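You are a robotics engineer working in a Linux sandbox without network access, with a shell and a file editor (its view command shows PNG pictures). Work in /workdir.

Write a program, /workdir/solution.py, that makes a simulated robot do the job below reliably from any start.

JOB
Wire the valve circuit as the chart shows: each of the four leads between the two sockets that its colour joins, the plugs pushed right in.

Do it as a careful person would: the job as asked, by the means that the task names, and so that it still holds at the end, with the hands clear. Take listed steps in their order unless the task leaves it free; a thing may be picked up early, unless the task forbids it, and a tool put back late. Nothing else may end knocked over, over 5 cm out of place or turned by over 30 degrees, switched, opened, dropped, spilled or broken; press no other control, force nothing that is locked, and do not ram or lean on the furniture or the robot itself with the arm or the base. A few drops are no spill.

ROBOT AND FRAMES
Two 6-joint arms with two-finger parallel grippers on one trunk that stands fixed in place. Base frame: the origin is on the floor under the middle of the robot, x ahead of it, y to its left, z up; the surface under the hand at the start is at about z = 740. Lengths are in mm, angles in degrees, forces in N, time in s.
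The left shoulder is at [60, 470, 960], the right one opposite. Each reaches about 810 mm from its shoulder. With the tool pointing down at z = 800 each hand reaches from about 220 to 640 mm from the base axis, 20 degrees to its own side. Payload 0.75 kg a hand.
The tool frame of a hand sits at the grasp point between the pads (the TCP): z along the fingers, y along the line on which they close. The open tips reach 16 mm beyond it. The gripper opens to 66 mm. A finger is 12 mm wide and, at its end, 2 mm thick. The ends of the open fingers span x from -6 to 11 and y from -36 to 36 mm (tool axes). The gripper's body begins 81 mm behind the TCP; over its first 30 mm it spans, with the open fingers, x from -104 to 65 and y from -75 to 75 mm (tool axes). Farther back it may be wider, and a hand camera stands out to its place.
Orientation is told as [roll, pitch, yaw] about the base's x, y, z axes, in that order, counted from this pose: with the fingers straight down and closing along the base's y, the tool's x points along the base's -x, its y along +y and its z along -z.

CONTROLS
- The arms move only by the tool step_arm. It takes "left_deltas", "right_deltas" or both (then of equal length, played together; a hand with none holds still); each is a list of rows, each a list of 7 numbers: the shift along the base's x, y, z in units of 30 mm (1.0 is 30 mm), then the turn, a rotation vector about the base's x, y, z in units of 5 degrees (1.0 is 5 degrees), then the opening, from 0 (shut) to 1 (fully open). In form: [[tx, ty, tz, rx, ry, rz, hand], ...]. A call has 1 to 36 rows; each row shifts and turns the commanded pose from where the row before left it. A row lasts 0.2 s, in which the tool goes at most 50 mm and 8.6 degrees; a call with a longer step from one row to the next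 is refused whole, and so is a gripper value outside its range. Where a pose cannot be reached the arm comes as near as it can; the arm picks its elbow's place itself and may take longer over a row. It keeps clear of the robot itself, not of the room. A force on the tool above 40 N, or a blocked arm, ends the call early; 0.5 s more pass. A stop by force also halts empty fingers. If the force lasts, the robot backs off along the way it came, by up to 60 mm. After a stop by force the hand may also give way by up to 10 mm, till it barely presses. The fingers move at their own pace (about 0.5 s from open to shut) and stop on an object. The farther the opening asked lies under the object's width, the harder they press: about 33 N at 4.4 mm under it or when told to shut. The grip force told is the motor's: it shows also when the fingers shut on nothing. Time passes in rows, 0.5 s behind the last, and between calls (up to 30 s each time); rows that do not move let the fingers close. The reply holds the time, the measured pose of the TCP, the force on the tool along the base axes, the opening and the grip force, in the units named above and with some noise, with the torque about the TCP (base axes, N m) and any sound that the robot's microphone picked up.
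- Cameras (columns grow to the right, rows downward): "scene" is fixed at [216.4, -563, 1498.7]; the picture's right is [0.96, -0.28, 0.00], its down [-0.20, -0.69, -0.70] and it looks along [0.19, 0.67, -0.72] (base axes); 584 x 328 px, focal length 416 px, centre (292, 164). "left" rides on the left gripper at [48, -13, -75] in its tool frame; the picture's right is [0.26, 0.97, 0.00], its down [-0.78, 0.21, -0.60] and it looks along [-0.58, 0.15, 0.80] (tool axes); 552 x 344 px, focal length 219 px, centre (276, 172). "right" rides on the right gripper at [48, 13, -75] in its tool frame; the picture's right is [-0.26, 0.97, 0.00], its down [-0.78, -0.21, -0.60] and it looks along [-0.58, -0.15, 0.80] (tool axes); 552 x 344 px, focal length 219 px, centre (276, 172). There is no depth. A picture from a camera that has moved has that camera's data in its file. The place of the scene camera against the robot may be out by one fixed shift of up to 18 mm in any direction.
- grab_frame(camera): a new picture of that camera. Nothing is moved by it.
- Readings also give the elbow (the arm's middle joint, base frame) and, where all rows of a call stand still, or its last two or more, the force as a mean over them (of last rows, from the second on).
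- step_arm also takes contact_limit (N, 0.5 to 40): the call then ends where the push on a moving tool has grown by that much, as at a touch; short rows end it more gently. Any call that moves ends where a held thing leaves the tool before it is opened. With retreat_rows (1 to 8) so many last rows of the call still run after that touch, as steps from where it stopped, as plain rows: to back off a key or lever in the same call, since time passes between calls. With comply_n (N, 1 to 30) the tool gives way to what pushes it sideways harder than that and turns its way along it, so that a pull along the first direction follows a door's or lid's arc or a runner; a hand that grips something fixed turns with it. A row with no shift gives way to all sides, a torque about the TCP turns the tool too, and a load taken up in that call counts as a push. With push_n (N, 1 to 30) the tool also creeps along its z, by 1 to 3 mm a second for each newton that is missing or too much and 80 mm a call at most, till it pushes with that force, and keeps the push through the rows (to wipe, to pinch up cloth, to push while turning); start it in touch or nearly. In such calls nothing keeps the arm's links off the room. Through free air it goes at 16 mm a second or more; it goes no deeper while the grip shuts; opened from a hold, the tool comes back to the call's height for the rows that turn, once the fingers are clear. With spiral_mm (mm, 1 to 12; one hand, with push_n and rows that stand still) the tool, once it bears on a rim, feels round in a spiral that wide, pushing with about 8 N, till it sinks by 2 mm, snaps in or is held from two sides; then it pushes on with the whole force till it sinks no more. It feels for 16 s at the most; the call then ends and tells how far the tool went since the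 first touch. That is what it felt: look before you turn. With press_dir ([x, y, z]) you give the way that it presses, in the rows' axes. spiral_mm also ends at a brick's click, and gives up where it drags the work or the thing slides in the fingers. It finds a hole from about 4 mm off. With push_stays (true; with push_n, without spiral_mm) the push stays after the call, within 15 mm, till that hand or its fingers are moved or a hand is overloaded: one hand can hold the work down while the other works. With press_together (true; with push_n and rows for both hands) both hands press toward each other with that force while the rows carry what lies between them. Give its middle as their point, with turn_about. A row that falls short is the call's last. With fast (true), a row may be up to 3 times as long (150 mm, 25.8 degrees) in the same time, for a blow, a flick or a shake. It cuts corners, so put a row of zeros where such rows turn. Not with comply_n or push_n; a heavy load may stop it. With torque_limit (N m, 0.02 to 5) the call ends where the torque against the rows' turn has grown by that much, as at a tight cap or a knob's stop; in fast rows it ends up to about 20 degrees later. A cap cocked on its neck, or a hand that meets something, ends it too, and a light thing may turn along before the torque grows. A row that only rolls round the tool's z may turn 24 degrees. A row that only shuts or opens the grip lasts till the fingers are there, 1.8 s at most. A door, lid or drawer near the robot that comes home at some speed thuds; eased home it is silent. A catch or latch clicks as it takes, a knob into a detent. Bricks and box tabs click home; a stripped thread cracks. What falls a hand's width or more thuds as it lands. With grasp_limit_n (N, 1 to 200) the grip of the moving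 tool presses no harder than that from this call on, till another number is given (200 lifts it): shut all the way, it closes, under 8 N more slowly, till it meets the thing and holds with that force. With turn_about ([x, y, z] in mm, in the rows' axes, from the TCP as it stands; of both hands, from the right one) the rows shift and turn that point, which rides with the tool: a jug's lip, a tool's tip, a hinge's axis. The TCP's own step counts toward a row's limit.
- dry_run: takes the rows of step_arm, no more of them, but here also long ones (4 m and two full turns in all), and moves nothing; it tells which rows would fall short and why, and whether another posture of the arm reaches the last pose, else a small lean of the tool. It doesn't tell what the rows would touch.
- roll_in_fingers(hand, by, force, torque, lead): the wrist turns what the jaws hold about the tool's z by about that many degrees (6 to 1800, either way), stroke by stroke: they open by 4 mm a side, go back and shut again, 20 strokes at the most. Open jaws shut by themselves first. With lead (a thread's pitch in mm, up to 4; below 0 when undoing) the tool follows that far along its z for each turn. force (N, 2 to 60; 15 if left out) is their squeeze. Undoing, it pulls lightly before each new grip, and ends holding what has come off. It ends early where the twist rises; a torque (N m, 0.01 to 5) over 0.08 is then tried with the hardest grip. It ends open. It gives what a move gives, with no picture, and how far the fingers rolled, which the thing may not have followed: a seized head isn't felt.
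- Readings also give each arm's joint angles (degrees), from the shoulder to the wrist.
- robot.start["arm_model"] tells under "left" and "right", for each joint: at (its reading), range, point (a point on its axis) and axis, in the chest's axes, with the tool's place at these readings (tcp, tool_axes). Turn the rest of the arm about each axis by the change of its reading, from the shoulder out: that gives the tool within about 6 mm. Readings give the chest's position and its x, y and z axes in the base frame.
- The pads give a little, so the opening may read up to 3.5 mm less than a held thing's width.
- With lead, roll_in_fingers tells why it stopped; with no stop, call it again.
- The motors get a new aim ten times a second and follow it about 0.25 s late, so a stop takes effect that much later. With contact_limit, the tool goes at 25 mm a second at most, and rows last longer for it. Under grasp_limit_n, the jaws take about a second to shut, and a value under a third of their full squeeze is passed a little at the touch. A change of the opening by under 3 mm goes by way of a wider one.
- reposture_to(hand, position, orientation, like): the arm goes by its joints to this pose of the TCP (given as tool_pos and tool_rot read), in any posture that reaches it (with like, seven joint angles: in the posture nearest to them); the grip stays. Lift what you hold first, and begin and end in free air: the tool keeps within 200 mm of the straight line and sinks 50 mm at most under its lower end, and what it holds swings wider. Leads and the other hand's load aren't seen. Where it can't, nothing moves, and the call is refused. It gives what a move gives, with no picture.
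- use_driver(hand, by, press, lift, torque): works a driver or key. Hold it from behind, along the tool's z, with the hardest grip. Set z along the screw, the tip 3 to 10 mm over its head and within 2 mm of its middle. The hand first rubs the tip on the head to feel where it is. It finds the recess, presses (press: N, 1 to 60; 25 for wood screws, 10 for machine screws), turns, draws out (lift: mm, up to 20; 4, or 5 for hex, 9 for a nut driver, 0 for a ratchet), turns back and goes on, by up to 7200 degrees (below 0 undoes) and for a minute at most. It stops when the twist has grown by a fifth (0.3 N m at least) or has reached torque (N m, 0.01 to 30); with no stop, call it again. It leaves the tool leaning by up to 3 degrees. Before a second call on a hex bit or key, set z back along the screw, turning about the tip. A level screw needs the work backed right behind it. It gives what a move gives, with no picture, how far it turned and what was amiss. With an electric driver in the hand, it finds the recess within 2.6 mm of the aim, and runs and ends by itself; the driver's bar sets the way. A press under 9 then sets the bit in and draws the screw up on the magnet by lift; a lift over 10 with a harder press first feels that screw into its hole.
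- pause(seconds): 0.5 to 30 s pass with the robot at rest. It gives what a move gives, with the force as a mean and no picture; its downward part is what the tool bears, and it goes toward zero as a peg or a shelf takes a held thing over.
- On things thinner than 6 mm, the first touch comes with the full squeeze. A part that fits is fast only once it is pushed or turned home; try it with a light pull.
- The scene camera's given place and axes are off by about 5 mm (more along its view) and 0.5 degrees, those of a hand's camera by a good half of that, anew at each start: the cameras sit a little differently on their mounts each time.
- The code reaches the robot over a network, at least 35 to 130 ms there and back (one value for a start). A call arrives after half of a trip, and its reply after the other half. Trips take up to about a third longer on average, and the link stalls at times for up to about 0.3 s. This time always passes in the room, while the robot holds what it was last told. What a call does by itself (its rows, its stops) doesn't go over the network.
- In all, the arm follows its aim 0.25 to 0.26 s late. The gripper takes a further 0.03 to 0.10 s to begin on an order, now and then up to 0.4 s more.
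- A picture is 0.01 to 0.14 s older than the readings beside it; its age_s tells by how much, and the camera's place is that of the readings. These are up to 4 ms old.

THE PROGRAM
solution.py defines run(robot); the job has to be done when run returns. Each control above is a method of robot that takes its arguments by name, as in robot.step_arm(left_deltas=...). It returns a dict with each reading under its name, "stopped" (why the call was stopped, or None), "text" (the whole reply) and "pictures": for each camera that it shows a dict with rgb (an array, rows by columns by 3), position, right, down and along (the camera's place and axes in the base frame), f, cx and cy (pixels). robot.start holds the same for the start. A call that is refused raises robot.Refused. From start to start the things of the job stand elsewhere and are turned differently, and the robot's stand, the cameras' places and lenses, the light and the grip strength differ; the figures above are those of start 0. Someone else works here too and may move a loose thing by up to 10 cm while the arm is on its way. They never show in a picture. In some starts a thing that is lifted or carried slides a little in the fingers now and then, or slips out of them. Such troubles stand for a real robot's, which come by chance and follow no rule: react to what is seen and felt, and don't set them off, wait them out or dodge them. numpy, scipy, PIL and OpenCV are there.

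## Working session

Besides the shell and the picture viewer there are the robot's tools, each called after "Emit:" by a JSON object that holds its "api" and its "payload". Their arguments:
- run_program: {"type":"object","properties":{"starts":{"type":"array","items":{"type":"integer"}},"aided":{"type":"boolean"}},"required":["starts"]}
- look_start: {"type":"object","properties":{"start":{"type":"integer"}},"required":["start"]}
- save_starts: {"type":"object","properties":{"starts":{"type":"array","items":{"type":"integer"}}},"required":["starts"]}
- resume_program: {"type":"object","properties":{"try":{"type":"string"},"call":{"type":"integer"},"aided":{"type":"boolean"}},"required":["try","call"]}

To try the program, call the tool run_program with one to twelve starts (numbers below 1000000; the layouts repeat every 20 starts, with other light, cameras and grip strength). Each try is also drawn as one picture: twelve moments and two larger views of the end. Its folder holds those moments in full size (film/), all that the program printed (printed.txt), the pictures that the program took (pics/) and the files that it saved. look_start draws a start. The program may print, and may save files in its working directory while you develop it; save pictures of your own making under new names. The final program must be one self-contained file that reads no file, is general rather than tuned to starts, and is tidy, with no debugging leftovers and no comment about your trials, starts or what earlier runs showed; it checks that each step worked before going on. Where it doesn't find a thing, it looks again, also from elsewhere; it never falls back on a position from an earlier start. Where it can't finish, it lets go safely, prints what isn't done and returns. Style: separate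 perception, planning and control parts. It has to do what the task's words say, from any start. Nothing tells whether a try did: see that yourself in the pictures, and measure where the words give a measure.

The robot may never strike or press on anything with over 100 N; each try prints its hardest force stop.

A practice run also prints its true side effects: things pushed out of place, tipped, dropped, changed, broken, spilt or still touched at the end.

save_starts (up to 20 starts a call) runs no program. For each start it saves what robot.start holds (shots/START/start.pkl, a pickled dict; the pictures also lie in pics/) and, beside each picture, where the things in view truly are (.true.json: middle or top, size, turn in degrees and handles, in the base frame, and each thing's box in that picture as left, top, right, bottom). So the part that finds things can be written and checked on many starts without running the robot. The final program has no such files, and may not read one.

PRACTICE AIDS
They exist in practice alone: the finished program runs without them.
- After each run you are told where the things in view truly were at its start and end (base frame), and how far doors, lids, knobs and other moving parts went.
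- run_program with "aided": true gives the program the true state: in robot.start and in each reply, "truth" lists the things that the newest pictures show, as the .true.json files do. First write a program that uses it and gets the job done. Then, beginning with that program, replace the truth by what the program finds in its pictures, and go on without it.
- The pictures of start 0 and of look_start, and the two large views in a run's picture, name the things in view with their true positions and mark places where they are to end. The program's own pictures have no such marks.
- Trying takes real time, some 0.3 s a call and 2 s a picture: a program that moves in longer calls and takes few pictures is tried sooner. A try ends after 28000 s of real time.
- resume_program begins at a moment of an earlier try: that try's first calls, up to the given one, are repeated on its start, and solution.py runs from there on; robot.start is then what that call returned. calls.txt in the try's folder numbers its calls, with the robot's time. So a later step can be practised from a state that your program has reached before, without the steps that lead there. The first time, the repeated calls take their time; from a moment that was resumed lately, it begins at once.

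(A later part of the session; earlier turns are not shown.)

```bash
    def park(self):
        self.travel(self.from_base([280, SIDES[self.arm.side] * 380, 1000], [0, 0, 0]))

    def use(self, side):
        if side != self.arm.side:
            self.park()
            self.arm = self.arms[side]

    def look(self):
        return self.arm.look(self.bench.taken)

    def view_from(self, x, y, z, pitch, side=None):
        """Look with open fingers from a place, or from as near to it as a hand gets."""
        side = side or ("left" if self.calibration.rail([x, y, z])[1] > 0 else "right")
        pose = tool_pose([x, y, z], [0, pitch, 0])
        while self.planner.strain(side, pose) > 1.5:
            pose = pose.shifted(10 * SIDES[side] * LEFT - 5 * FORWARD)
        self.use(side)
        self.travel(pose, FULL_OPENING)
        return self.look()

    def survey(self):
        """Find the rail with each hand's camera, then read the chart."""
        for side, sign in SIDES.items():
            self.use(side)
            for x, y, z, pitch in ((300, 100, 880, -45), (300, 0, 900, -40), (300, 220, 900, -40), (260, 100, 960, -30)):
                self.travel(self.from_base([x, sign * y, z], [0, pitch, 0]), FULL_OPENING)
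                view = self.look()
                if view.on_rail:
                    break
            else:
                raise Setback(f"the {side} camera does not find the modules")
            self.bench.note_chart(view)
            self.bench.note_plugs(view)
            self.bench.note_chart(self.view_from(-130, sign * 80, 80, -50, side))
            self.bench.note_plugs(self.view_from(-190, sign * 170, 90, -15, side))
        for y in (0, -70, -140, -210, 70, 140, 210):
            if self.bench.wiring is None:
                self.bench.note_chart(self.view_from(-120, y, 90, -55))
        if self.bench.wiring is None:
            raise Setback("the chart cannot be read")
        debug('wiring', sorted(self.bench.wiring.items()), self.calibration.state)

    def search(self):
        """Look over the table until every plug that is still to go in has been found."""
        sign = SIDES[self.arm.side]
        places = [(x, way * y) for way in (sign, -sign) for x, y in ((-180, 60), (-160, 240), (-290, 120))]
        for x, y in places:
            self.bench.note_plugs(self.view_from(x, y, 90, -12))
            if len(self.bench.lying) == len(SOCKETS) - len(self.bench.taken):
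                break

    # ---- handling a plug

    def pick(self, plug, grasp):
        """Take up a lying plug and lift it; False if it does not lie as planned."""
        self.use(grasp.side)
        arm = self.arm
        self.travel(grasp.tool(plug.pose).shifted(HOVER * UP), LOOK_OPENING)
        seen = [new for new in self.bench.note_plugs(self.look()) if new.colour == plug.colour
                and np.all(np.abs(plug.pose.step_to(new.pose)[[0, 1, 5]]) < [10, 10, 12])]
        if not seen:
            self.bench.lying = [other for other in self.bench.lying if other is not plug]
            return False
        plug, pose = seen[0], seen[0].pose
        arm.steer(grasp.tool(pose).shifted(25 * UP), PAD, -UP)
        for height in (13, -4):
            fit = fit_plug(self.look(), plug.colour, pose, LYING_SPREAD, 5.0) if height > 0 else None
            if height > 0 and (fit is None or fit.share < 0.3):
                raise Setback(f"the {plug.colour} plug is no longer under the hand")
            pose = fit.pose if fit else pose
            arm.steer(grasp.tool(pose).shifted(height * UP), PAD, -UP, 0.5 * (height > 0), GRASP_OPENING)
            debug('down', height, grasp.tool(pose).step_to(arm.tool))
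        view = self.look()
        fit = fit_plug(view, plug.colour, pose, LYING_SPREAD / 4, 4.0)
        debug('tips', tip_height(view.tool, arm.opening), fit and (pose.step_to(fit.pose), fit.share))
        if tip_height(view.tool, arm.opening) > 4.5:
            raise Setback(f"the fingers do not get down beside the {plug.colour} plug")
        pose = fit.pose if fit is not None and fit.share > 0.3 else pose
        arm.set_opening(0.0)
        debug('shut', arm.opening)
        if not 10.0 < arm.opening < 13.2:
            raise Setback(f"the fingers do not close on the {plug.colour} plug alone")
        self.held = between_pads(view.tool, lying_plug(*pose.p[:2], pose.heading))
        self.bench.lying = [other for other in self.bench.lying if other is not plug]
        arm.go(arm.tool.shifted(15 * UP - 8 * FORWARD), stride=15.0)
        return True

    def check_held(self, colour):
        """Look whether the plug is still in the fingers, and follow it if it has slid."""
        held = fit_held_plug(self.look(), colour, self.held) if self.arm.opening > 9.0 else None
        if held is None:
            raise Setback(f"the {colour} plug does not sit in the fingers")
        if np.linalg.norm(held(PIN_TIP) - self.held(PIN_TIP)) > 1.6 or np.abs(self.held.step_to(held)).max() > 3.5:
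            debug('SLID')
            self.held = between_pads(IDENTITY, held)

    def lay_down(self, spot):
        goal = spot @ self.held.inverse()
        goal = goal.shifted(UP * max(0.0, -tip_height(goal, 2 * PLUG_RADIUS)))
        self.travel(goal.shifted(20 * UP))
        for height in (8, -3):
            self.arm.steer(goal.shifted(height * UP), PAD, -UP, 0.0)
        self.let_go()

    def let_go(self):
        """Open the fingers and draw them off the plug."""
        self.arm.relax()
        self.arm.set_opening(LOOK_OPENING)
        self.held = None
        tool = self.arm.tool
        self.arm.go(tool.shifted(-22 * tool.R[:, 2] - 3 * FORWARD), tool.shifted(50 * UP - 30 * FORWARD), stride=15.0)

    def pin(self, socket):
        """Where the held plug's tip is from the socket's mouth."""
        return (self.arm.tool @ self.held)(PIN_TIP) - SOCKETS[socket]

    def push_home(self, socket):
        """Push ever harder while the pin goes in; False if it only bears on the front."""
        tip, before = self.held(PIN_TIP), -np.inf
        for force, least in ((6, 0.9), (10, 3.0), (13, 3.0), (16, 3.0), (19, 3.0), (22, 3.0)):
            depth = self.pin(socket)[0]
            self.arm.press(tip, FORWARD, force, 2.0 if depth < 3 else np.clip(PIN_LENGTH - depth, 0.0, 8.0))
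            depth = self.pin(socket)[0]
            debug('press', force, self.pin(socket))
            if depth < least:
                return False
            if depth > self.SEATED and depth < before + 0.7 and force >= 13:
                break
            before = depth
        return True

    def insert(self, socket, colour):
        arm = self.arm
        roll = self.planner.roll_for(arm.side, self.held, socket)[1] or 0.0

        def goal(depth, offset=(0.0, 0.0)):
            return plug_in_socket(socket, depth, roll).shifted(np.r_[0.0, offset]) @ self.held.inverse()

        self.travel(goal(-45))
        self.check_held(colour)
        for offset in self.TRIES:
            arm.go(goal(-22, offset))
            self.check_held(colour)
            tip = self.held(PIN_TIP)
            for depth in (-14, -8, -4, -3, -2):
                arm.steer(goal(depth, offset), tip, FORWARD)
                debug('steer', depth, self.pin(socket))
                if depth >= -4 and np.linalg.norm(self.pin(socket)[1:] - offset) < 0.9:
                    break
            arm.steer(goal(2, offset), tip, FORWARD, 0.0)
            debug('touch', self.pin(socket))
            if self.push_home(socket):
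                self.bench.taken.add(socket)
                self.let_go()
                return
            debug('MISS')
            arm.relax()
            arm.go(arm.tool.shifted(-35 * FORWARD), stride=12.0)
        raise Setback(f"the {colour} plug does not find its socket")

    def push_again(self, socket, depth):
        """Take hold of a plug that is not right in and push it home."""
        plug = plug_in_socket(socket, depth)
        model = lying_plug(0, 0, 0)
        held = between_pads(Grasp("left", -20.0, 0.0).tool(model), model).shifted([-3.0, 0.0, -3.0])
        _, side, roll = min((cost, side, roll) for side in SIDES for cost, roll in [self.planner.roll_for(side, held, socket)])
        self.use(side)
        goal = plug_in_socket(socket, depth, roll) @ held.inverse()
        down = goal.R[:, 2]
        self.travel(goal.shifted(-45 * down), LOOK_OPENING)
        self.look()
        for height in (25, 12, 0):
            self.arm.steer(goal.shifted(-height * down), PAD, down)
        self.arm.set_opening(0.0)
        if 10.0 < self.arm.opening < 13.2:
            self.held = between_pads(self.arm.tool, plug)
            self.push_home(socket)
        self.let_go()

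    def secure(self, socket, view):
        """See that the socket's plug is right in, looking again and pushing again as needed."""
        colour = self.bench.wiring[socket]
        for x, y in ((-70, 0), (-90, 25), (-90, -25), (-70, 0), (None, None)):
            depth = plug_depth(view, colour, socket) if view.on_rail else None
            debug('depth', socket, colour, depth)
            if depth is not None and depth > self.SEATED:
                return
            if depth is not None:
                self.push_again(socket, depth)
            if x is not None:
                view = self.view_from(x, SOCKET_Y[socket] + y, 50, -20)
        if depth is None:
            self.bench.taken.discard(socket)
        raise Setback(f"the {colour} plug is not seen right in its socket")

    # ---- the whole job

    def do(self, step):
        colour = step.plug.colour
        debug('STEP', colour, step.plug.pose.p[:2], round(step.plug.pose.heading), step.grasp, step.socket, round(step.cost, 1), step.spot and step.spot.p)
        try:
            if not self.pick(step.plug, step.grasp):
                return
            if step.spot is None:
                self.insert(step.socket, colour)
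            else:
                self.travel(step.spot.shifted(40 * UP) @ self.held.inverse())
                self.lay_down(step.spot)
        except Setback:
            self.setbacks[colour] += 1
            self.free_hand(step)
            raise
        view = self.look()
        self.bench.note_plugs(view)
        if step.spot is None:
            self.secure(step.socket, view)

    def free_hand(self, step):
        """After a setback: lay down what the hand still holds, and draw back."""
        if self.held is not None and self.arm.opening > 3.0:
            self.held = between_pads(step.grasp.tool(step.plug.pose), step.plug.pose)
            spot = self.planner.spot_for(self.arm.side, self.held, step.plug, step.socket)[1]
            self.lay_down(spot or step.plug.pose)
        else:
            self.let_go()
        self.bench.note_plugs(self.look())

    def inspect(self):
        """Look at all the plugs once more."""
        for module in sorted(range(4), key=lambda m: -SIDES[self.arm.side] * MODULE_Y[m]):
            for socket in (2 * module, 2 * module + 1):
                if socket % 2 == 0:
                    view = self.view_from(-80, MODULE_Y[module], 50, -25)
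                self.secure(socket, view)

    def run(self):
        """Returns whether every plug was seen right in."""
        self.survey()
        for _ in range(self.MOST_STEPS):
            try:
                if len(self.bench.taken) == len(SOCKETS):
                    self.inspect()
                    return True
                step = self.planner.next_step(self.setbacks)
                if step is None:
                    self.search()
                else:
                    self.do(step)
            except Setback as setback:
                print(f"Setback: {setback}.")
        return False


def run(robot):
    job = Wiring(robot)
    try:
        done = job.run()
    except (Setback, robot.Refused) as reason:
        print(f"Giving up: {reason}.")
        done = False
    job.park()
    print("All eight plugs are right in." if done else f"Not done: sockets {sorted(set(range(8)) - job.bench.taken)}")
E
cat > build.py <<'E'
import glob,sys,re
def source(): return ''.join(open(f).read() for f in sorted(glob.glob('/workdir/src/*.py')))
DEV='''

# ---- DEV
REC=None
def _fmt(a):
    if isinstance(a,(list,tuple)): return '('+' '.join(_fmt(x) for x in a)+')'
    if isinstance(a,(float,np.floating)): return '%.2f'%a
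    return str(a)
def debug(*a):
    if REC is not None: REC.say(' '.join(_fmt(x) for x in a))
def record(view):
    if REC is not None: REC.note(camera=(view.camera.R,view.camera.p),tool=(view.tool.R,view.tool.p),ground=view.ground,on_rail=view.on_rail)
    return view
'''
SOL='''import sys; sys.path.insert(0,'/workdir')
import traceback
from rec import Rec
%s
_run=run
def run(robot):
    global REC
    REC=Rec(robot)
    try: _run(REC)
    except Exception: traceback.print_exc(file=sys.stdout); REC.say(traceback.format_exc())
    REC.save()
'''
if __name__=='__main__':
    open('/workdir/prog.py','w').write(source()+DEV)
    if 'dev' in sys.argv: open('/workdir/solution.py','w').write(SOL%(source().replace('print(f"Setback: {setback}.")','print(f"Setback: {setback}."); debug("SETBACK",setback)')+DEV))
E
python3 - <<'E'
p='/workdir/rec.py'; s=open(p).read()
s=s.replace("    def save(s): pickle.dump(s.log,open('log.pkl','wb'))","""    def say(s,t):
        line=f"[{s.n} p{sum(e['kind']=='pic' for e in s.log)-1} t{s.st['time_s']:.0f}] {t}"; s.lines.append(line)
    def save(s):
        pickle.dump(s.log,open('log.pkl','wb')); open('debug.txt','w').write('\\n'.join(s.lines)+'\\n')""").replace("s.n=0","s.n=0; s.lines=[]")
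open(p,'w').write(s)
E
python3 build.py dev && python3 -c "import solution"; df -h /workdir | tail -1
```

```text
/dev/vda        252G  1.7G   80G   3% /
```

Emit:
{"api": "run_program", "payload": {"starts": [0], "aided": true}}

```text
start 0: the program ran to its end; ended at 52 s after 32 calls; force stops 0; side effects: none; picture: runs/013_start0/film.png
truly, at the start (base frame, mm): red lead middle [374.0, -108.0, 744.0]; red plug middle [471.0, -23.0, 746.0], turned -56.0 degrees; red plug middle [495.0, -64.0, 746.0], turned -57.0 degrees; black lead middle [271.0, 211.0, 743.0]; black plug middle [398.0, 186.0, 746.0], turned -112.0 degrees; black plug middle [380.0, 142.0, 746.0], turned -112.0 degrees; green lead middle [300.0, -195.0, 743.0]; green plug middle [425.0, -170.0, 747.0], turned -95.0 degrees; green plug middle [428.0, -223.0, 746.0], turned -90.0 degrees; blue lead middle [347.0, 27.0, 743.0]; blue plug middle [464.0, 82.0, 746.0], turned -76.0 degrees; blue plug middle [476.0, 36.0, 746.0], turned -76.0 degrees; end cap middle [330.0, 427.0, 764.0], turned -20.0 degrees; small piston middle [447.0, 429.0, 755.0], turned -90.0 degrees; end cap middle [330.0, 485.0, 764.0], turned -55.0 degrees; cap stand middle [330.0, 485.0, 752.0], turned -90.0 degrees
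truly, at the end (base frame, mm): red lead middle [374.0, -108.0, 744.0]; red plug middle [471.0, -23.0, 746.0], turned -56.0 degrees; red plug middle [495.0, -64.0, 746.0], turned -57.0 degrees; black lead middle [271.0, 211.0, 743.0]; black plug middle [398.0, 186.0, 746.0], turned -112.0 degrees; black plug middle [380.0, 142.0, 746.0], turned -112.0 degrees; green lead middle [300.0, -195.0, 743.0]; green plug middle [425.0, -170.0, 747.0], turned -95.0 degrees; blue lead middle [347.0, 27.0, 743.0]; blue plug middle [464.0, 82.0, 746.0], turned -76.0 degrees; blue plug middle [476.0, 36.0, 746.0], turned -76.0 degrees; end cap middle [330.0, 427.0, 764.0], turned -20.0 degrees; end cap middle [330.0, 485.0, 764.0], turned -55.0 degrees; cap stand middle [330.0, 485.0, 752.0], turned -90.0 degrees; end cap middle [330.0, 543.0, 764.0], turned -90.0 degrees; small piston middle [447.0, 429.0, 755.0], turned -90.0 degrees
Giving up: the chart cannot be read.
Not done: sockets [0, 1, 2, 3, 4, 5, 6, 7]
```

```bash
cd /workdir && ls && ls runs && cat runs/013_start0/debug.txt | head -80 && wc -l src/*
```

```text
__pycache__
build.py
dev.py
exp12.py
exp9.py
fits.pkl
kin.py
meas.py
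meas2.py
montage.py
o.txt
pics
pics.py
prog.py
rec.py
replay.py
runs
shots
solution.py
src
src_v1
start0
t_chart.py
t_err.py
t_fing.py
t_fing2.py
t_fing3.py
t_geo.py
t_k.py
t_plug.py
t_rail.py
t_shape.py
t_shape2.py
t_stiff.py
t_z.py
view
002_start4
003_start4
004_start4
005_start4
006_start4
007_start0
007_start2
007_start9
008_start0
009_start0
010_start0
011_start0
012_start0
013_start0
[3 p0 t5] look left (166 [   9.9 -119.3   -1.7    2.1    0.7   -0.5] [ 0. -0.  0.])
[3 p0 t5] seen ((red [ -57. -149.] 34 0.96) (red [ -32. -190.] 32 0.86) (red [-68. 368.] -122 0.38) (black [-147.   17.] -21 0.94) (black [-129.   62.] -21 0.92) (black [  89. -357.] 135 0.69) (black [  17. -259.] 146 0.78) (blue [-52. -90.] 14 0.76) (blue [-64. -44.] 14 0.73))
[5 p1 t8] look left (197 [-1.1 -0.2  0.4  0.   0.2 -0.2] [-0.  -0.2 -0.1])
[7 p2 t10] look left None
[7 p2 t10] seen ((black [-128.   61.] -22 0.98) (black [-146.   17.] -22 0.87) (black [-210.  294.] -90 0.52) (black [-190.  349.] 4 0.40) (blue [-62. -44.] 14 0.57) (blue [-50. -91.] 14 0.52))
[10 p3 t16] look right (132 [-9.9 -0.8 -1.8  1.2  2.8 -3.1] [ 0. -0.  0.])
[10 p3 t16] seen ((red [ -56. -148.] 34 0.96) (red [ -31. -189.] 32 0.83) (black [  91. -370.] 161 0.31) (black [  92. -304.] 161 0.32) (blue [-63. -43.] 14 0.76) (blue [-51. -89.] 14 0.72) (green [ -99. -346.] 0 0.86) (green [-102. -293.] -4 0.86))
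[12 p4 t18] look right (234 [ 3.2 -2.7  0.9 -0.  -0.1  0.1] [-0.  -0.1 -0. ])
[14 p5 t21] look right (94 [ 0.2 -0.6 -1.  -0.2 -0.4 -0.2] [-0.2 -0.2 -0.2])
[14 p5 t21] seen ((red [ -56. -148.] 34 0.97) (red [ -31. -190.] 33 0.87) (black [  18. -254.] 161 0.67) (black [  31. -259.] 160 0.39) (green [ -99. -346.] 0 0.53))
[17 p6 t28] look left (221 [-0.3  0.2  0.1  0.   0.1  0. ] [ 0.1  0.1 -0.2])
[19 p7 t30] look left (229 [-0.4  1.  -0.3  0.   0.1  0.2] [ 0.2  0.7 -0.2])
[22 p8 t38] look right (182 [-0.6 -0.1 -0.3  0.   0.1  0.1] [ 0.3  0.  -0.1])
[24 p9 t40] look right (132 [-0.6  0.3 -0.   0.   0.1  0. ] [ 0.2  0.2 -0.2])
[27 p10 t46] look left (174 [-0.1 -0.4  0.1  0.   0.1 -0.1] [ 0.  -0.3 -0. ])
[29 p11 t48] look left (108 [-0.1 -0.5 -0.1 -0.  -0.  -0.1] [ 0.  -0.4  0. ])
[31 p12 t49] look left (65 [ 0.1 -0.5 -0.3 -0.   0.1  0. ] [ 0.2 -0.3  0.2])
   46 src/a_head.py
   70 src/b_geom.py
  247 src/c_vis.py
  242 src/d_plug.py
  118 src/e_model.py
  245 src/f_plan.py
  147 src/g_arm.py
  290 src/h_job.py
 1405 total
```

```bash
cd /workdir && cat src/a_head.py src/b_geom.py src/c_vis.py
```

```text
"""Wire the valve circuit: plug each lead into the two sockets that the chart gives for its colour.

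The file has four parts: geometry, perception, planning and control. Lengths are in mm, angles in degrees.
Unless said otherwise, poses are in the rail's frame. It lies in the modules' fronts, in the middle of the
row of sockets, with x into the fronts, y to the left and z up.
"""
import itertools
from collections import Counter
from dataclasses import dataclass
from functools import cached_property

import cv2
import numpy as np
from scipy import ndimage
from scipy.linalg import block_diag
from scipy.optimize import nnls
from scipy.spatial.transform import Rotation

# ======================================================================================
# Geometry
# ======================================================================================

SIDES = {"left": 1, "right": -1}
FULL_OPENING = 66.0
TOOL_DOWN = np.diag([-1.0, 1.0, -1.0])
# Sections through a finger, in the tool's frame: z, least and greatest x, least and greatest y outside the pad.
FINGER = ((16.0, -2.1, 7.8, 0.0, 1.8), (-29.6, -17.3, 17.0, 4.2, 21.8),
          (-42.0, -21.0, 24.0, 5.0, 30.0), (-81.0, -30.0, 12.0, 8.0, 26.0))
PAD = np.array([2.6, 0.0, 10.5])

TABLE_HEIGHT = 740.0    # in the base frame
TABLE_Z = -40.0
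FORWARD, LEFT, UP = np.eye(3)
MODULE_Y = 124.0 * np.array([1.5, 0.5, -0.5, -1.5])
SOCKET_Y = (MODULE_Y[:, None] + 51.6 * np.array([0.5, -0.5])).ravel()
SOCKETS = np.column_stack([np.zeros(8), SOCKET_Y, np.zeros(8)])
SOCKET_RADIUS = 8.25
FACE_DEPTH, FACE_HALF_WIDTH, FACE_TOP, FACE_BOTTOM = 0.4, 54.4, 36.5, -32.3

# A plug's frame lies in the middle of its body, with x toward the pin. Parts are (x, radius) rings.
PLUG_RADIUS, BODY_END, PIN_LENGTH = 6.0, 16.0, 16.0
PIN_TIP = np.array([BODY_END + PIN_LENGTH, 0.0, 0.0])
PLUG_BODY = ((-BODY_END, 5.2), (-15.2, 6.1), (15.0, PLUG_RADIUS), (BODY_END, 5.0))
PLUG_SLEEVE = ((-26.2, 2.6), (-BODY_END, 4.0))
LYING_Z = TABLE_Z + 6.5
COLOURS = ("red", "black", "blue", "green")


def rotation(vector):
    """Matrix of a rotation vector."""
    return Rotation.from_rotvec(vector, degrees=True).as_matrix()


def rotation_vector(matrix):
    return Rotation.from_matrix(matrix).as_rotvec(degrees=True)


def unit(vectors):
    return vectors / np.maximum(np.linalg.norm(vectors, axis=-1, keepdims=True), 1e-9)


@dataclass(eq=False)
class Pose:
    R: np.ndarray
    p: np.ndarray

    def __matmul__(self, other):
        return Pose(self.R @ other.R, self.R @ other.p + self.p)

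    def __call__(self, points):
        return np.asarray(points) @ self.R.T + self.p

    def inverse(self):
        return Pose(self.R.T, -self.R.T @ self.p)

    def shifted(self, offset):
        return Pose(self.R, self.p + offset)

    def moved(self, step):
        """Shifted by step[:3] and turned about its own origin by step[3:], in the outer axes."""
        return Pose(rotation(step[3:]) @ self.R, self.p + step[:3])

    def step_to(self, other):
        return np.r_[other.p - self.p, rotation_vector(other.R @ self.R.T)]

    @property
    def heading(self):
        return np.degrees(np.arctan2(self.R[1, 0], self.R[0, 0]))


IDENTITY = Pose(np.eye(3), np.zeros(3))


def tool_pose(position, angles):
    """Pose of a tool from its place and [roll, pitch, yaw]."""
    return Pose(Rotation.from_euler("xyz", angles, degrees=True).as_matrix() @ TOOL_DOWN, np.array(position, float))


def finger_sections(opening):
    """Corners of the two fingers' sections in the tool's frame: (finger, section, corner, xyz)."""
    return np.array([[[(x, side * (opening / 2 + y), z) for x in (x0, x1) for y in (y0, y1)]
                      for z, x0, x1, y0, y1 in FINGER] for side in (1, -1)])


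def plug_rings(part):
    angles = np.linspace(0, 2 * np.pi, 28, endpoint=False)
    return np.concatenate([np.column_stack([np.full(28, x), r * np.cos(angles), r * np.sin(angles)]) for x, r in part])


def lying_plug(x, y, yaw):
    return Pose(rotation([0, 0, yaw]), np.array([x, y, LYING_Z]))


def plug_in_socket(socket, depth=PIN_LENGTH, roll=0.0):
    """A plug in line with a socket, its pin that deep in it."""
    return Pose(rotation([roll, 0, 0]), SOCKETS[socket] + depth * FORWARD - PIN_TIP)

# ======================================================================================
# Perception
# ======================================================================================

class Picture:
    """One camera picture. Pixel coordinates are array indices (column, row)."""

    def __init__(self, data):
        self.rgb = data["rgb"].astype(np.float32)
        self.f = data["f"]
        self.centre = np.array([data["cx"], data["cy"]]) - 0.5
        axes = np.column_stack([data["right"], data["down"], data["along"]])
        self.read_pose = Pose(Rotation.from_matrix(axes).as_matrix(), np.array(data["position"], float))
        self.hidden = np.zeros(self.rgb.shape[:2], np.float32)

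    def project(self, camera, points):
        local = (points - camera.p) @ camera.R
        return self.f * local[..., :2] / np.maximum(local[..., 2:], 1.0) + self.centre

    def on_level(self, camera, pixels, z):
        """Where the pixels' rays meet the level z."""
        rays = np.concatenate([(pixels - self.centre) / self.f, np.ones_like(pixels[..., :1])], axis=-1) @ camera.R.T
        return camera.p + rays * ((z - camera.p[2]) / np.minimum(rays[..., 2:], -1e-3))

    def pose_jacobian(self, camera, points, pivot=None):
        """Change of the points' pixels, (n, 2, 6), as the camera shifts and turns about the pivot or itself."""
        offset = points - (camera.p if pivot is None else pivot)
        local = (points - camera.p) @ camera.R
        depth = np.maximum(local[:, 2], 1.0)
        lens = np.zeros((len(points), 2, 3))
        lens[:, 0, 0] = lens[:, 1, 1] = 1.0
        lens[:, :, 2] = -local[:, :2] / depth[:, None]
        by_point = lens @ camera.R.T * (self.f / depth)[:, None, None]
        return np.concatenate([-by_point, np.radians(np.cross(by_point, offset[:, None]))], axis=2)

    def sample(self, pixels, image=None, outside=0.0):
        image = self.rgb if image is None else image
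        flat = np.clip(pixels, -1e4, 1e4).astype(np.float32).reshape(-1, pixels.shape[-2], 2)
        values = cv2.remap(image, flat, None, cv2.INTER_LINEAR, borderValue=(outside,) * 3)
        return values.reshape(pixels.shape[:-1] + image.shape[2:])

    def hide_fingers(self, mount, opening):
        """Mark the dark pixels where the fingers should be; mount is the camera in the tool's frame."""
        shape = np.zeros(self.hidden.shape, np.uint8)
        for finger in finger_sections(opening):
            for near, far in zip(finger, finger[1:]):
                cv2.fillConvexPoly(shape, np.round(hull_of(self, mount, np.vstack([near, far]))).astype(np.int32), 1)
        shape = cv2.dilate(shape, cv2.getStructuringElement(cv2.MORPH_ELLIPSE, (25, 25)))
        dark = (self.rgb.max(axis=2) < 95) & (np.ptp(self.rgb, axis=2) < 30)
        self.hidden = cv2.morphologyEx(shape * dark, cv2.MORPH_OPEN, np.ones((5, 5))).astype(np.float32)

    def shows(self, pixels):
        """Which pixels lie in the picture and not behind the hand's own fingers."""
        return self.sample(pixels, self.hidden, outside=1.0) < 0.01


def find_edges(picture, pixels, normals, reach, accept):
    """Along each normal, the offset of the strongest edge whose two sides pass accept(inner, outer)."""
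    half = int(np.ceil(2 * reach)) + 1
    offsets = 0.5 * np.arange(-half - 5, half + 6)
    line = pixels[:, None] + normals[:, None] * offsets[:, None]
    colours = ndimage.gaussian_filter1d(picture.sample(line), 0.8, axis=1)
    shown = picture.shows(line)
    slope = np.linalg.norm(colours[:, 6:-4] - colours[:, 4:-6], axis=2)
    usable = accept(colours[:, :-10], colours[:, 10:]) & shown[:, :-10] & shown[:, 10:]
    peak = (slope[:, 1:-1] >= slope[:, :-2]) & (slope[:, 1:-1] > slope[:, 2:]) & usable[:, 1:-1]
    middle = offsets[6:-6]
    score = np.where(peak, slope[:, 1:-1] * np.exp(-0.7 * (middle / reach) ** 2), 0.0)
    best, rows = score.argmax(axis=1), np.arange(len(pixels))
    before, at, after = (slope[rows, best + k] for k in range(3))
    shift = 0.25 * (after - before) / np.maximum(2 * at - before - after, 1e-6)
    return middle[best] + np.clip(shift, -0.25, 0.25), score[rows, best] > 3.0


def outward_normals(pixels, along, outward):
    """Unit normals of an outline in the picture, from neighbours along it and just outside it."""
    tangent = unit(along - pixels)
    normals = np.column_stack([tangent[:, 1], -tangent[:, 0]])
    return normals * np.sign(((outward - pixels) * normals).sum(axis=1))[:, None]


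def face_grid(y, z):
    yy, zz = np.meshgrid(y, z)
    return np.stack([np.zeros_like(yy), yy, zz], axis=-1)


def socket_candidates(picture, camera):
    """Pixels of round dark spots of a socket's size near the row; camera is in the rail's frame."""
    pixels = picture.project(camera, face_grid(np.arange(-420.0, 420.0), np.arange(-100.0, 100.0)))
    bright = cv2.GaussianBlur(picture.sample(pixels).max(axis=2), (0, 0), 0.8)

    def ring(radius, count):
        angles = np.linspace(0, 2 * np.pi, count, endpoint=False)
        return [np.roll(bright, (round(radius * np.sin(a)), round(radius * np.cos(a))), (0, 1)) for a in angles]

    around = np.min(ring(11.5, 16), axis=0)
    spot = np.max(ring(5.0, 8) + [bright], axis=0)
    score = cv2.GaussianBlur((around - spot) / (around + 25.0), (0, 0), 1.0)
    peaks = (score > 0.13) & (score == ndimage.maximum_filter(score, 15)) & picture.shows(pixels)
    return pixels[peaks][np.argsort(-score[peaks])[:14]]


def fit_to_sockets(picture, prior, spread, sockets, pixels, noise=1.2):
    """Camera pose that puts the given sockets on the given pixels, and its cost."""
    camera, weight = prior, np.linalg.inv(spread)
    for _ in range(3):
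        jacobian = picture.pose_jacobian(camera, SOCKETS[sockets]).reshape(-1, 6) / noise
        miss = (pixels - picture.project(camera, SOCKETS[sockets])).ravel() / noise
        covariance = np.linalg.inv(weight + jacobian.T @ jacobian)
        camera = camera.moved(covariance @ (jacobian.T @ miss + weight @ camera.step_to(prior)))
        if camera.p[0] > -20 or ((SOCKETS[sockets] - camera.p) @ camera.R[:, 2]).min() < 20:
            return prior, np.inf
    miss = (pixels - picture.project(camera, SOCKETS[sockets])).ravel() / noise
    away = prior.step_to(camera)
    return camera, miss @ miss + away @ weight @ away


def match_sockets(picture, prior, spread):
    """Rough camera pose from the dark spots that best fit the row of sockets, or None."""
    spots = socket_candidates(picture, prior)
    weight = np.linalg.inv(spread)
    expected = picture.project(prior, SOCKETS)
    jacobian = picture.pose_jacobian(prior, SOCKETS)
    gate = np.linalg.inv(jacobian @ spread @ jacobian.transpose(0, 2, 1) + 4 * np.eye(2))
    gaps = spots[:, None] - expected
    pairs = [tuple(pair) for pair in np.argwhere(np.einsum("ski,kij,skj->sk", gaps, gate, gaps) < 25)]
    best, tried = None, set()
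    for (a, i), (b, j) in itertools.combinations(pairs, 2):
        if a == b or i == j or abs(i - j) > 3 or any({(a, i), (b, j)} <= known for known in tried):
            continue
        matches = {(a, i), (b, j)}
        for _ in range(3):
            spot_index, sockets = np.array(sorted(matches)).T
            camera, cost = fit_to_sockets(picture, prior, spread, sockets, spots[spot_index])
            seen = picture.project(camera, SOCKETS)
            distance = np.linalg.norm(spots[:, None] - seen, axis=2)
            size = SOCKET_RADIUS * picture.f / np.linalg.norm(SOCKETS - camera.p, axis=1)
            grown = {(distance[:, k].argmin(), k) for k in range(8) if distance[:, k].min() < 0.8 * size[k]}
            if cost > 40 or len(grown) <= len(matches):
                break
            matches = grown
        tried.add(frozenset(matches))
        clear = picture.shows(seen[:, None] + 1.6 * size[:, None, None] * np.array([[1, 0], [0, 1], [-1, 0], [0, -1]]))
        bare = clear.all(axis=1) & (picture.sample(seen[None])[0].max(axis=1) > 110)
        bare[sockets] = False
        score = 12 * len(sockets) - 12 * bare.sum() - cost
        if best is None or score > best[0]:
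            best = (score, camera)
    return best[1] if best is not None and best[0] > 8 else None


def rail_outline():
    """Points on the sockets' rims and the fronts' borders: place, way outward, module, socket or -1."""
    rows = []
    for k, socket in enumerate(SOCKETS):
        for angle in np.linspace(0, 2 * np.pi, 20, endpoint=False):
            out = np.array([0, np.cos(angle), np.sin(angle)])
            rows.append((socket + SOCKET_RADIUS * out, out, k // 2, k))
    for m, middle in enumerate(MODULE_Y):
        for y in middle + np.linspace(-50, 50, 16):
            rows += [([FACE_DEPTH, y, FACE_TOP], [0, 0, 1], m, -1), ([FACE_DEPTH, y, FACE_BOTTOM], [0, 0, -1], m, -1)]
        for z, side in itertools.product(np.linspace(-27, 31, 10), (1, -1)):
            rows.append(([FACE_DEPTH, middle + side * FACE_HALF_WIDTH, z], [0, side, 0], m, -1))
    return tuple(np.array(column) for column in zip(*rows))


RAIL_POINTS, RAIL_OUTWARD, RAIL_MODULE, RAIL_SOCKET = rail_outline()


def face_colours(picture, camera):
    """Ground colour of each module's front; NaN where too little of it shows."""
    colours = np.full((4, 3), np.nan)
    for m, middle in enumerate(MODULE_Y):
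        pixels = picture.project(camera, face_grid(middle + np.linspace(-48, 48, 33), np.linspace(-27, 31, 20)))
        values = picture.sample(pixels)[picture.shows(pixels)]
        values = values[values.max(axis=1) > 85]
        if len(values) >= 20:
            colours[m] = np.median(values, axis=0)
    return colours


def like_colour(colours, wanted, tolerance):
    """True where colours have the wanted hue and roughly its brightness."""
    level = colours.sum(axis=-1) / wanted.sum(axis=-1)
    hue = np.linalg.norm(unit(colours) - unit(wanted), axis=-1)
    return (hue < tolerance) & (level > 0.6) & (level < 1.5)


@dataclass
class RailFit:
    camera: Pose              # in the rail's frame
    measured: Pose            # the same, from this picture alone
    covariance: np.ndarray    # of the measured pose
    sockets: np.ndarray       # share of each socket's rim that was found
    edges: int


def track_rail(picture, prior, spread, start, taken):
    """Camera pose in the rail's frame from the outlines of the sockets and the fronts, or None.

    The search begins at the pose start; taken are the sockets whose rims lie partly behind a plug.
    """
    camera = start
    free = ~np.isin(RAIL_SOCKET, list(taken)) | (RAIL_OUTWARD[:, 2] > 0.4)
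    blur = np.zeros(2)    # how far the lens moves the borders and the rims outward, in pixels
    weight = np.linalg.inv(block_diag(spread, 0.25 ** 2 * np.eye(2)))
    on_socket = (RAIL_SOCKET >= 0)[:, None]
    for widest in (7.0, 4.0, 2.5, 2.0, 1.5):
        face = face_colours(picture, camera)[RAIL_MODULE][:, None]

        def accept(inner, outer):
            rim = like_colour(outer, face, 0.16) & (inner.max(axis=2) < 0.72 * outer.max(axis=2))
            border = like_colour(inner, face, 0.13) & (np.linalg.norm(outer - inner, axis=2) > 22)
            return np.where(on_socket, rim, border)

        pixels = picture.project(camera, RAIL_POINTS)
        normals = outward_normals(pixels, picture.project(camera, RAIL_POINTS + np.cross([1, 0, 0], RAIL_OUTWARD)),
                                  picture.project(camera, RAIL_POINTS + RAIL_OUTWARD))
        offsets, found = find_edges(picture, pixels, normals, widest, accept)
        found &= free
        if found.sum() < 25:
            return None
        points, normals = RAIL_POINTS[found], normals[found]
        edges = pixels[found] + normals * offsets[found, None]
        rim, bottom = RAIL_SOCKET[found] >= 0, RAIL_OUTWARD[found, 2] < -0.5
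        noise = np.where(rim, 0.35, np.where(bottom, 0.6, 1.0))
        for _ in range(4):
            miss = ((edges - picture.project(camera, points)) * normals).sum(axis=1) - blur[1 * rim]
            trust = 1 / (1 + (miss / (0.35 * widest)) ** 2) ** 2 / noise ** 2
            jacobian = np.einsum("ni,nij->nj", normals, picture.pose_jacobian(camera, points))
            jacobian = np.column_stack([jacobian, ~rim, rim])
            covariance = np.linalg.inv(weight + jacobian.T * trust @ jacobian)
            step = covariance @ (jacobian.T @ (trust * miss) + weight @ np.r_[camera.step_to(prior), -blur])
            camera, blur = camera.moved(step[:6]), blur + step[6:]
    good = np.abs(miss) < 0.8
    rims = np.bincount(RAIL_SOCKET[found][good] + 1, minlength=9)[1:] / 20
    if good.mean() < 0.6 or good.sum() < 25:
        return None
    # The pose that the picture alone asks for, so that the prior is not counted twice.
    information = jacobian.T * trust @ jacobian + block_diag(np.diag([1e-4] * 3 + [1e-3] * 3), weight[6:, 6:])
    alone = np.linalg.inv(information)
    step = alone @ (jacobian.T @ (trust * miss) - np.r_[np.zeros(6), weight[6:, 6:] @ blur])
    fit = RailFit(camera, camera.moved(step[:6]), alone[:6, :6], rims, int(good.sum()))
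    fit.debug = (np.flatnonzero(found), edges, miss)
    return fit
```

```bash
cd /workdir && cat src/d_plug.py
```

```text
def colour_share(rgb, colour, ground):
    """How surely each pixel has a lead's colour, from 0 to 1; ground is the table's colour."""
    r, g, b = np.moveaxis((rgb + 6.0) / (ground + 6.0), -1, 0)
    if colour == "red":
        lead = np.log(r / g) - np.maximum(np.log(g / b) - 0.25, 0.0) * 1.6
        return np.clip(lead / 0.9, 0, 1)
    if colour == "green":
        return np.clip(np.log(g / np.maximum(r, b)) / 0.55, 0, 1)
    if colour == "blue":
        return np.clip((np.log(b / np.maximum(r, g)) - 0.3) / 0.55, 0, 1)
    top, low = np.maximum(np.maximum(r, g), b), np.minimum(np.minimum(r, g), b)
    return np.clip((0.7 - top) / 0.36, 0, 1) * np.clip((0.26 - top + low) / 0.12, 0, 1)


@dataclass
class View:
    """A picture with what is needed to measure in it."""
    picture: Picture
    camera: Pose
    tool: Pose
    ground: np.ndarray    # the table's colour
    on_rail: bool         # whether the camera's pose comes from the rail in this very picture

    @cached_property
    def shares(self):
        return {name: colour_share(self.picture.rgb, name, self.ground).astype(np.float32) for name in COLOURS}

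    def shows(self, points):
        ahead = (points - self.camera.p) @ self.camera.R[:, 2] > 1
        return bool(np.all(ahead & self.picture.shows(self.picture.project(self.camera, points))))


def hull_of(picture, camera, points):
    return cv2.convexHull(picture.project(camera, points).astype(np.float32))


def outline_of(picture, camera, pose, parts):
    """Points on the joint outline of convex parts, in the parts' own frame, and their normals in the picture."""
    hulls = [hull_of(picture, camera, pose(part)) for part in parts]
    points, normals = [], []
    for part, own in zip(parts, hulls):
        pixels = picture.project(camera, pose(part))
        order = cv2.convexHull(pixels.astype(np.float32), returnPoints=False).ravel()
        for a, b in zip(order, np.roll(order, -1)):
            edge = pixels[b] - pixels[a]
            count = int(np.clip(round(np.linalg.norm(edge) / 1.5), 1, 60))
            for share in (np.arange(count) + 0.5) / count:
                pixel = tuple(pixels[a] + share * edge)
                if all(hull is own or cv2.pointPolygonTest(hull, pixel, True) < -1.5 for hull in hulls):
                    points.append(part[a] + share * (part[b] - part[a]))
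                    normals.append([edge[1], -edge[0]])
    return np.array(points).reshape(-1, 3), unit(np.array(normals).reshape(-1, 2))


@dataclass
class Fit:
    pose: Pose
    covariance: np.ndarray
    points: np.ndarray    # where the outline was found, in the thing's own frame
    share: float          # of the outline that was found


def fit_outline(picture, camera, outline, accept, prior, spread, reach):
    """Pose of a thing from the edges near outline(pose), or None."""
    pose, blur = prior, 0.0
    weight = np.linalg.inv(block_diag(spread, 0.25 ** 2))
    for widest in (reach, 0.5 * reach + 0.75, 2.0, 1.5):
        points, normals = outline(pose)
        if len(points) < 12:
            return None
        pixels = picture.project(camera, pose(points))
        offsets, found = find_edges(picture, pixels, normals, widest, accept)
        if found.sum() < 12:
            return None
        points, normals = points[found], normals[found]
        edges = pixels[found] + normals * offsets[found, None]
        for _ in range(4):
            miss = ((edges - picture.project(camera, pose(points))) * normals).sum(axis=1) - blur
            trust = 1 / (1 + (miss / (0.45 * widest)) ** 2) ** 2 / 0.6 ** 2
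            jacobian = -np.einsum("ni,nij->nj", normals, picture.pose_jacobian(camera, pose(points), pose.p))
            jacobian = np.column_stack([jacobian, np.ones(len(points))])
            covariance = np.linalg.inv(weight + jacobian.T * trust @ jacobian)
            step = covariance @ (jacobian.T @ (trust * miss) + weight @ np.r_[pose.step_to(prior), -blur])
            pose, blur = pose.moved(step[:6]), blur + step[6]
    good = np.abs(miss) < 0.9
    fit = Fit(pose, covariance[:6, :6], points[good], good.sum() / len(found))
    fit.debug = (edges, miss, blur, points, normals)
    return fit


def fit_fingers(picture, mount, opening):
    """The camera's pose in the tool's frame from the outline of the open fingers, or None."""
    def outline(pose):
        ends = [finger[:2].reshape(-1, 3) for finger in finger_sections(opening)]
        points, normals = outline_of(picture, mount, pose, ends)
        return points[points[:, 2] > -22], normals[points[:, 2] > -22]

    def accept(inner, outer):
        return inner.max(axis=2) < np.minimum(100, 0.7 * outer.max(axis=2))

    fit = fit_outline(picture, mount, outline, accept, IDENTITY,
                      np.diag([3.0] * 3 + [0.05] * 3) ** 2, 18.0)
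    return fit.pose.inverse() @ mount if fit is not None and fit.share > 0.6 else None


def fit_plug(view, colour, prior, spread, reach):
    picture, camera, ground = view.picture, view.camera, view.ground

    def outline(pose):
        points, normals = outline_of(picture, camera, pose, [plug_rings(PLUG_BODY), plug_rings(PLUG_SLEEVE)])
        return points[points[:, 0] > -24], normals[points[:, 0] > -24]

    def accept(inner, outer):
        clear = (colour_share(outer, colour, ground) < 0.45) & ((outer / ground).max(axis=-1) > 0.45)
        return clear & (colour_share(inner, colour, ground) > 0.55)

    return fit_outline(picture, camera, outline, accept, prior, spread, reach)


def plug_likeness(picture, camera, own, foreign, centres, axes):
    """How well plugs lying at the centres along the axes explain the colour masks: 1 at best."""
    across = unit(np.cross(axes, centres - camera.p))
    sight = np.abs((unit(centres - camera.p) * axes).sum(axis=1))
    overhang = PLUG_RADIUS * sight / np.sqrt(1.001 - sight ** 2)

    def share(places, wanted, beyond=0.0):
        x, y = np.array(places, float).T
        x = x + beyond * overhang[:, None]
        pixels = picture.project(camera, centres[:, None] + x[..., None] * axes[:, None] + y[:, None] * across[:, None])
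        value = picture.sample(pixels, own)
        known = picture.shows(pixels) * (1 - picture.sample(pixels, foreign) * wanted)
        return (((value if wanted else 1 - value) * known).sum(axis=1) + 0.5 * (1 - known).sum(axis=1)) / len(places)

    body = share(list(itertools.product(range(-12, 13, 4), (-3.8, 0, 3.8))), True)
    sleeve = share([(-19, 0), (-22, 0), (-25, 0), (-29, 0)], True, -0.5)
    beside = share(list(itertools.product(range(-12, 13, 6), (-10, 10))), False)
    ahead = share(list(itertools.product((19.5, 23, 27), (-3.5, 0, 3.5))), False, 1.0)
    behind = share(list(itertools.product((-20, -24, -28), (-6.5, 6.5))), False, -1.0)
    return 1 - 1.6 * (1 - body) - 0.4 * (1 - sleeve) - 0.7 * (1 - beside) - 0.5 * (1 - ahead) - 0.35 * (1 - behind)


LYING_SPREAD = np.diag([8.0, 8.0, 0.8, 1.5, 1.5, 15.0]) ** 2


@dataclass(eq=False)
class Plug:
    """A plug that lies on the table."""
    colour: str
    pose: Pose
    likeness: float


def on_bench(points):
    """Whether places on the table lie before or beside the modules."""
    x, y = points[..., 0], np.abs(points[..., 1])
    return (x > -350) & (y < 390) & (x < np.where(y > MODULE_Y[0] + FACE_HALF_WIDTH, 110, -6))


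def table_colour(picture, camera):
    """The table's colour in this picture, or None."""
    x, y = np.meshgrid(np.linspace(-300, -20, 40), np.linspace(-340, 340, 70))
    points = np.stack([x, y, np.full_like(x, TABLE_Z)], axis=-1)
    pixels = picture.project(camera, points)
    colours = picture.sample(pixels)[picture.shows(pixels) & ((points - camera.p) @ camera.R[:, 2] > 1)]
    return np.median(colours, axis=0) if len(colours) >= 20 else None


def find_plugs(view, colour):
    """The plugs of a colour that lie on the table."""
    picture, camera = view.picture, view.camera
    own = view.shares[colour]
    foreign = np.max([share for name, share in view.shares.items() if name != colour], axis=0)
    depth = cv2.distanceTransform(((own > 0.5) & (picture.hidden == 0)).astype(np.uint8), cv2.DIST_L2, 5)
    places = picture.on_level(camera, np.argwhere(depth > 2)[:, ::-1].astype(float), LYING_Z)
    thickness = depth[depth > 2] * ((places - camera.p) @ camera.R[:, 2]) / picture.f
    cores = places[(thickness > 4.0) & (thickness < 14.0) & on_bench(places)]
    cells = np.unique(np.round(cores[:, :2] / 2.0), axis=0)
    cells = np.unique((cells[:, None] + np.array([[0, 0], [2, 0], [-2, 0], [0, 2], [0, -2]])).reshape(-1, 2), axis=0)
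    if not len(cells):
        return []
    centres = np.column_stack([2.0 * cells, np.full(len(cells), LYING_Z)])[:20000]
    yaws = np.arange(0.0, 360.0, 10.0)
    likeness = np.array([plug_likeness(picture, camera, own, foreign, centres,
                                       np.tile(rotation([0, 0, yaw])[:, 0], (len(centres), 1))) for yaw in yaws])
    best, best_yaw = likeness.max(axis=0), yaws[likeness.argmax(axis=0)]
    plugs = []
    while best.max() > 0.3 and len(plugs) < 4:
        k = best.argmax()
        guess = lying_plug(*centres[k, :2], best_yaw[k])
        fit = fit_plug(view, colour, guess, LYING_SPREAD, 3.0 * picture.f / np.linalg.norm(guess.p - camera.p) + 1.0)
        if fit is not None and fit.share > 0.35:
            score = plug_likeness(picture, camera, own, foreign, fit.pose.p[None], fit.pose.R[None, :, 0])[0]
            if score > 0.3 and all(np.linalg.norm(fit.pose.p - plug.pose.p) > 10 for plug in plugs):
                plugs.append(Plug(colour, fit.pose, score))
        local = guess.inverse()(centres)
        best[(np.abs(local[:, 0]) < 26) & (np.abs(local[:, 1]) < 10)] = 0
    return plugs


def fit_held_plug(view, colour, held):
    """The plug's pose in the tool's frame, near an earlier one, or None. It can only slide between the pads."""
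    axes = block_diag(view.tool.R, view.tool.R)
    spread = axes @ np.diag([4.0, 0.4, 1.5, 0.3, 6.0, 0.5]) ** 2 @ axes.T
    fit = fit_plug(view, colour, view.tool @ held, spread, 7.0)
    if fit is not None: debug('held', held.step_to(view.tool.inverse() @ fit.pose), round(fit.share, 2))
    return view.tool.inverse() @ fit.pose if fit is not None and fit.share > 0.2 else None


def plug_depth(view, colour, socket):
    """How deep the pin of a plug of this colour is in the socket; None if no such plug shows there."""
    spread = np.diag([6.0, 0.7, 0.4, 0.3, 1.5, 1.5]) ** 2
    fits = [fit_plug(view, colour, plug_in_socket(socket, depth), spread, 4.0) for depth in (PIN_LENGTH, 11.0, 6.0)]
    fits = [fit for fit in fits if fit is not None and fit.share > 0.35 and (np.abs(fit.points[:, 0]) > 14).sum() >= 8]
    return max(fits, key=lambda fit: fit.share).pose(PIN_TIP)[0] if fits else None


def read_chart(view, module_hues):
    """The (socket, colour) pairs that the chart shows: two dots in a box of a module's colour, each on a line."""
    y, up = np.meshgrid(np.arange(380.0, -380.0, -1.0), np.arange(350.0, 110.0, -1.0))
    lean = np.radians(25.0)
    plane = np.stack([110 + up * np.sin(lean), y, TABLE_Z + up * np.cos(lean)], axis=-1)
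    flat = cv2.GaussianBlur(view.picture.sample(view.picture.project(view.camera, plane)), (0, 0), 1.0)
    palest = flat.min(axis=2)
    white = np.median(flat[palest >= np.percentile(palest, 92)], axis=0)
    dots = []
    for colour in COLOURS:
        share = colour_share(flat, colour, white)
        spot = ndimage.uniform_filter(share, 7)
        line = np.roll(ndimage.uniform_filter1d(ndimage.maximum_filter1d(share, 9, axis=1), 14, axis=0), -28, axis=0)
        around = np.max([np.roll(spot, shift, (0, 1)) for shift in ((0, 13), (0, -13), (-28, 13), (-28, -13))], axis=0)
        score = spot * np.minimum(1.0, 3 * line) - around
        for row, column in np.argwhere((score > 0.4) & (score == ndimage.maximum_filter(score, 21))):
            box = np.median(flat[row, np.clip(column + np.r_[-16:-10, 11:17], 0, flat.shape[1] - 1)], axis=0)
            distances = np.linalg.norm(module_hues - unit(box / white), axis=1)
            if distances.min() < 0.14:
                dots.append((column, row, distances.argmin(), colour))
    pairs = []
    for left, right in itertools.combinations(sorted(dots), 2):
        if left[2] == right[2] and 30 < right[0] - left[0] < 62 and abs(right[1] - left[1]) < 12:
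            pairs += [(2 * left[2], left[3]), (2 * left[2] + 1, right[3])]
    return pairs
```

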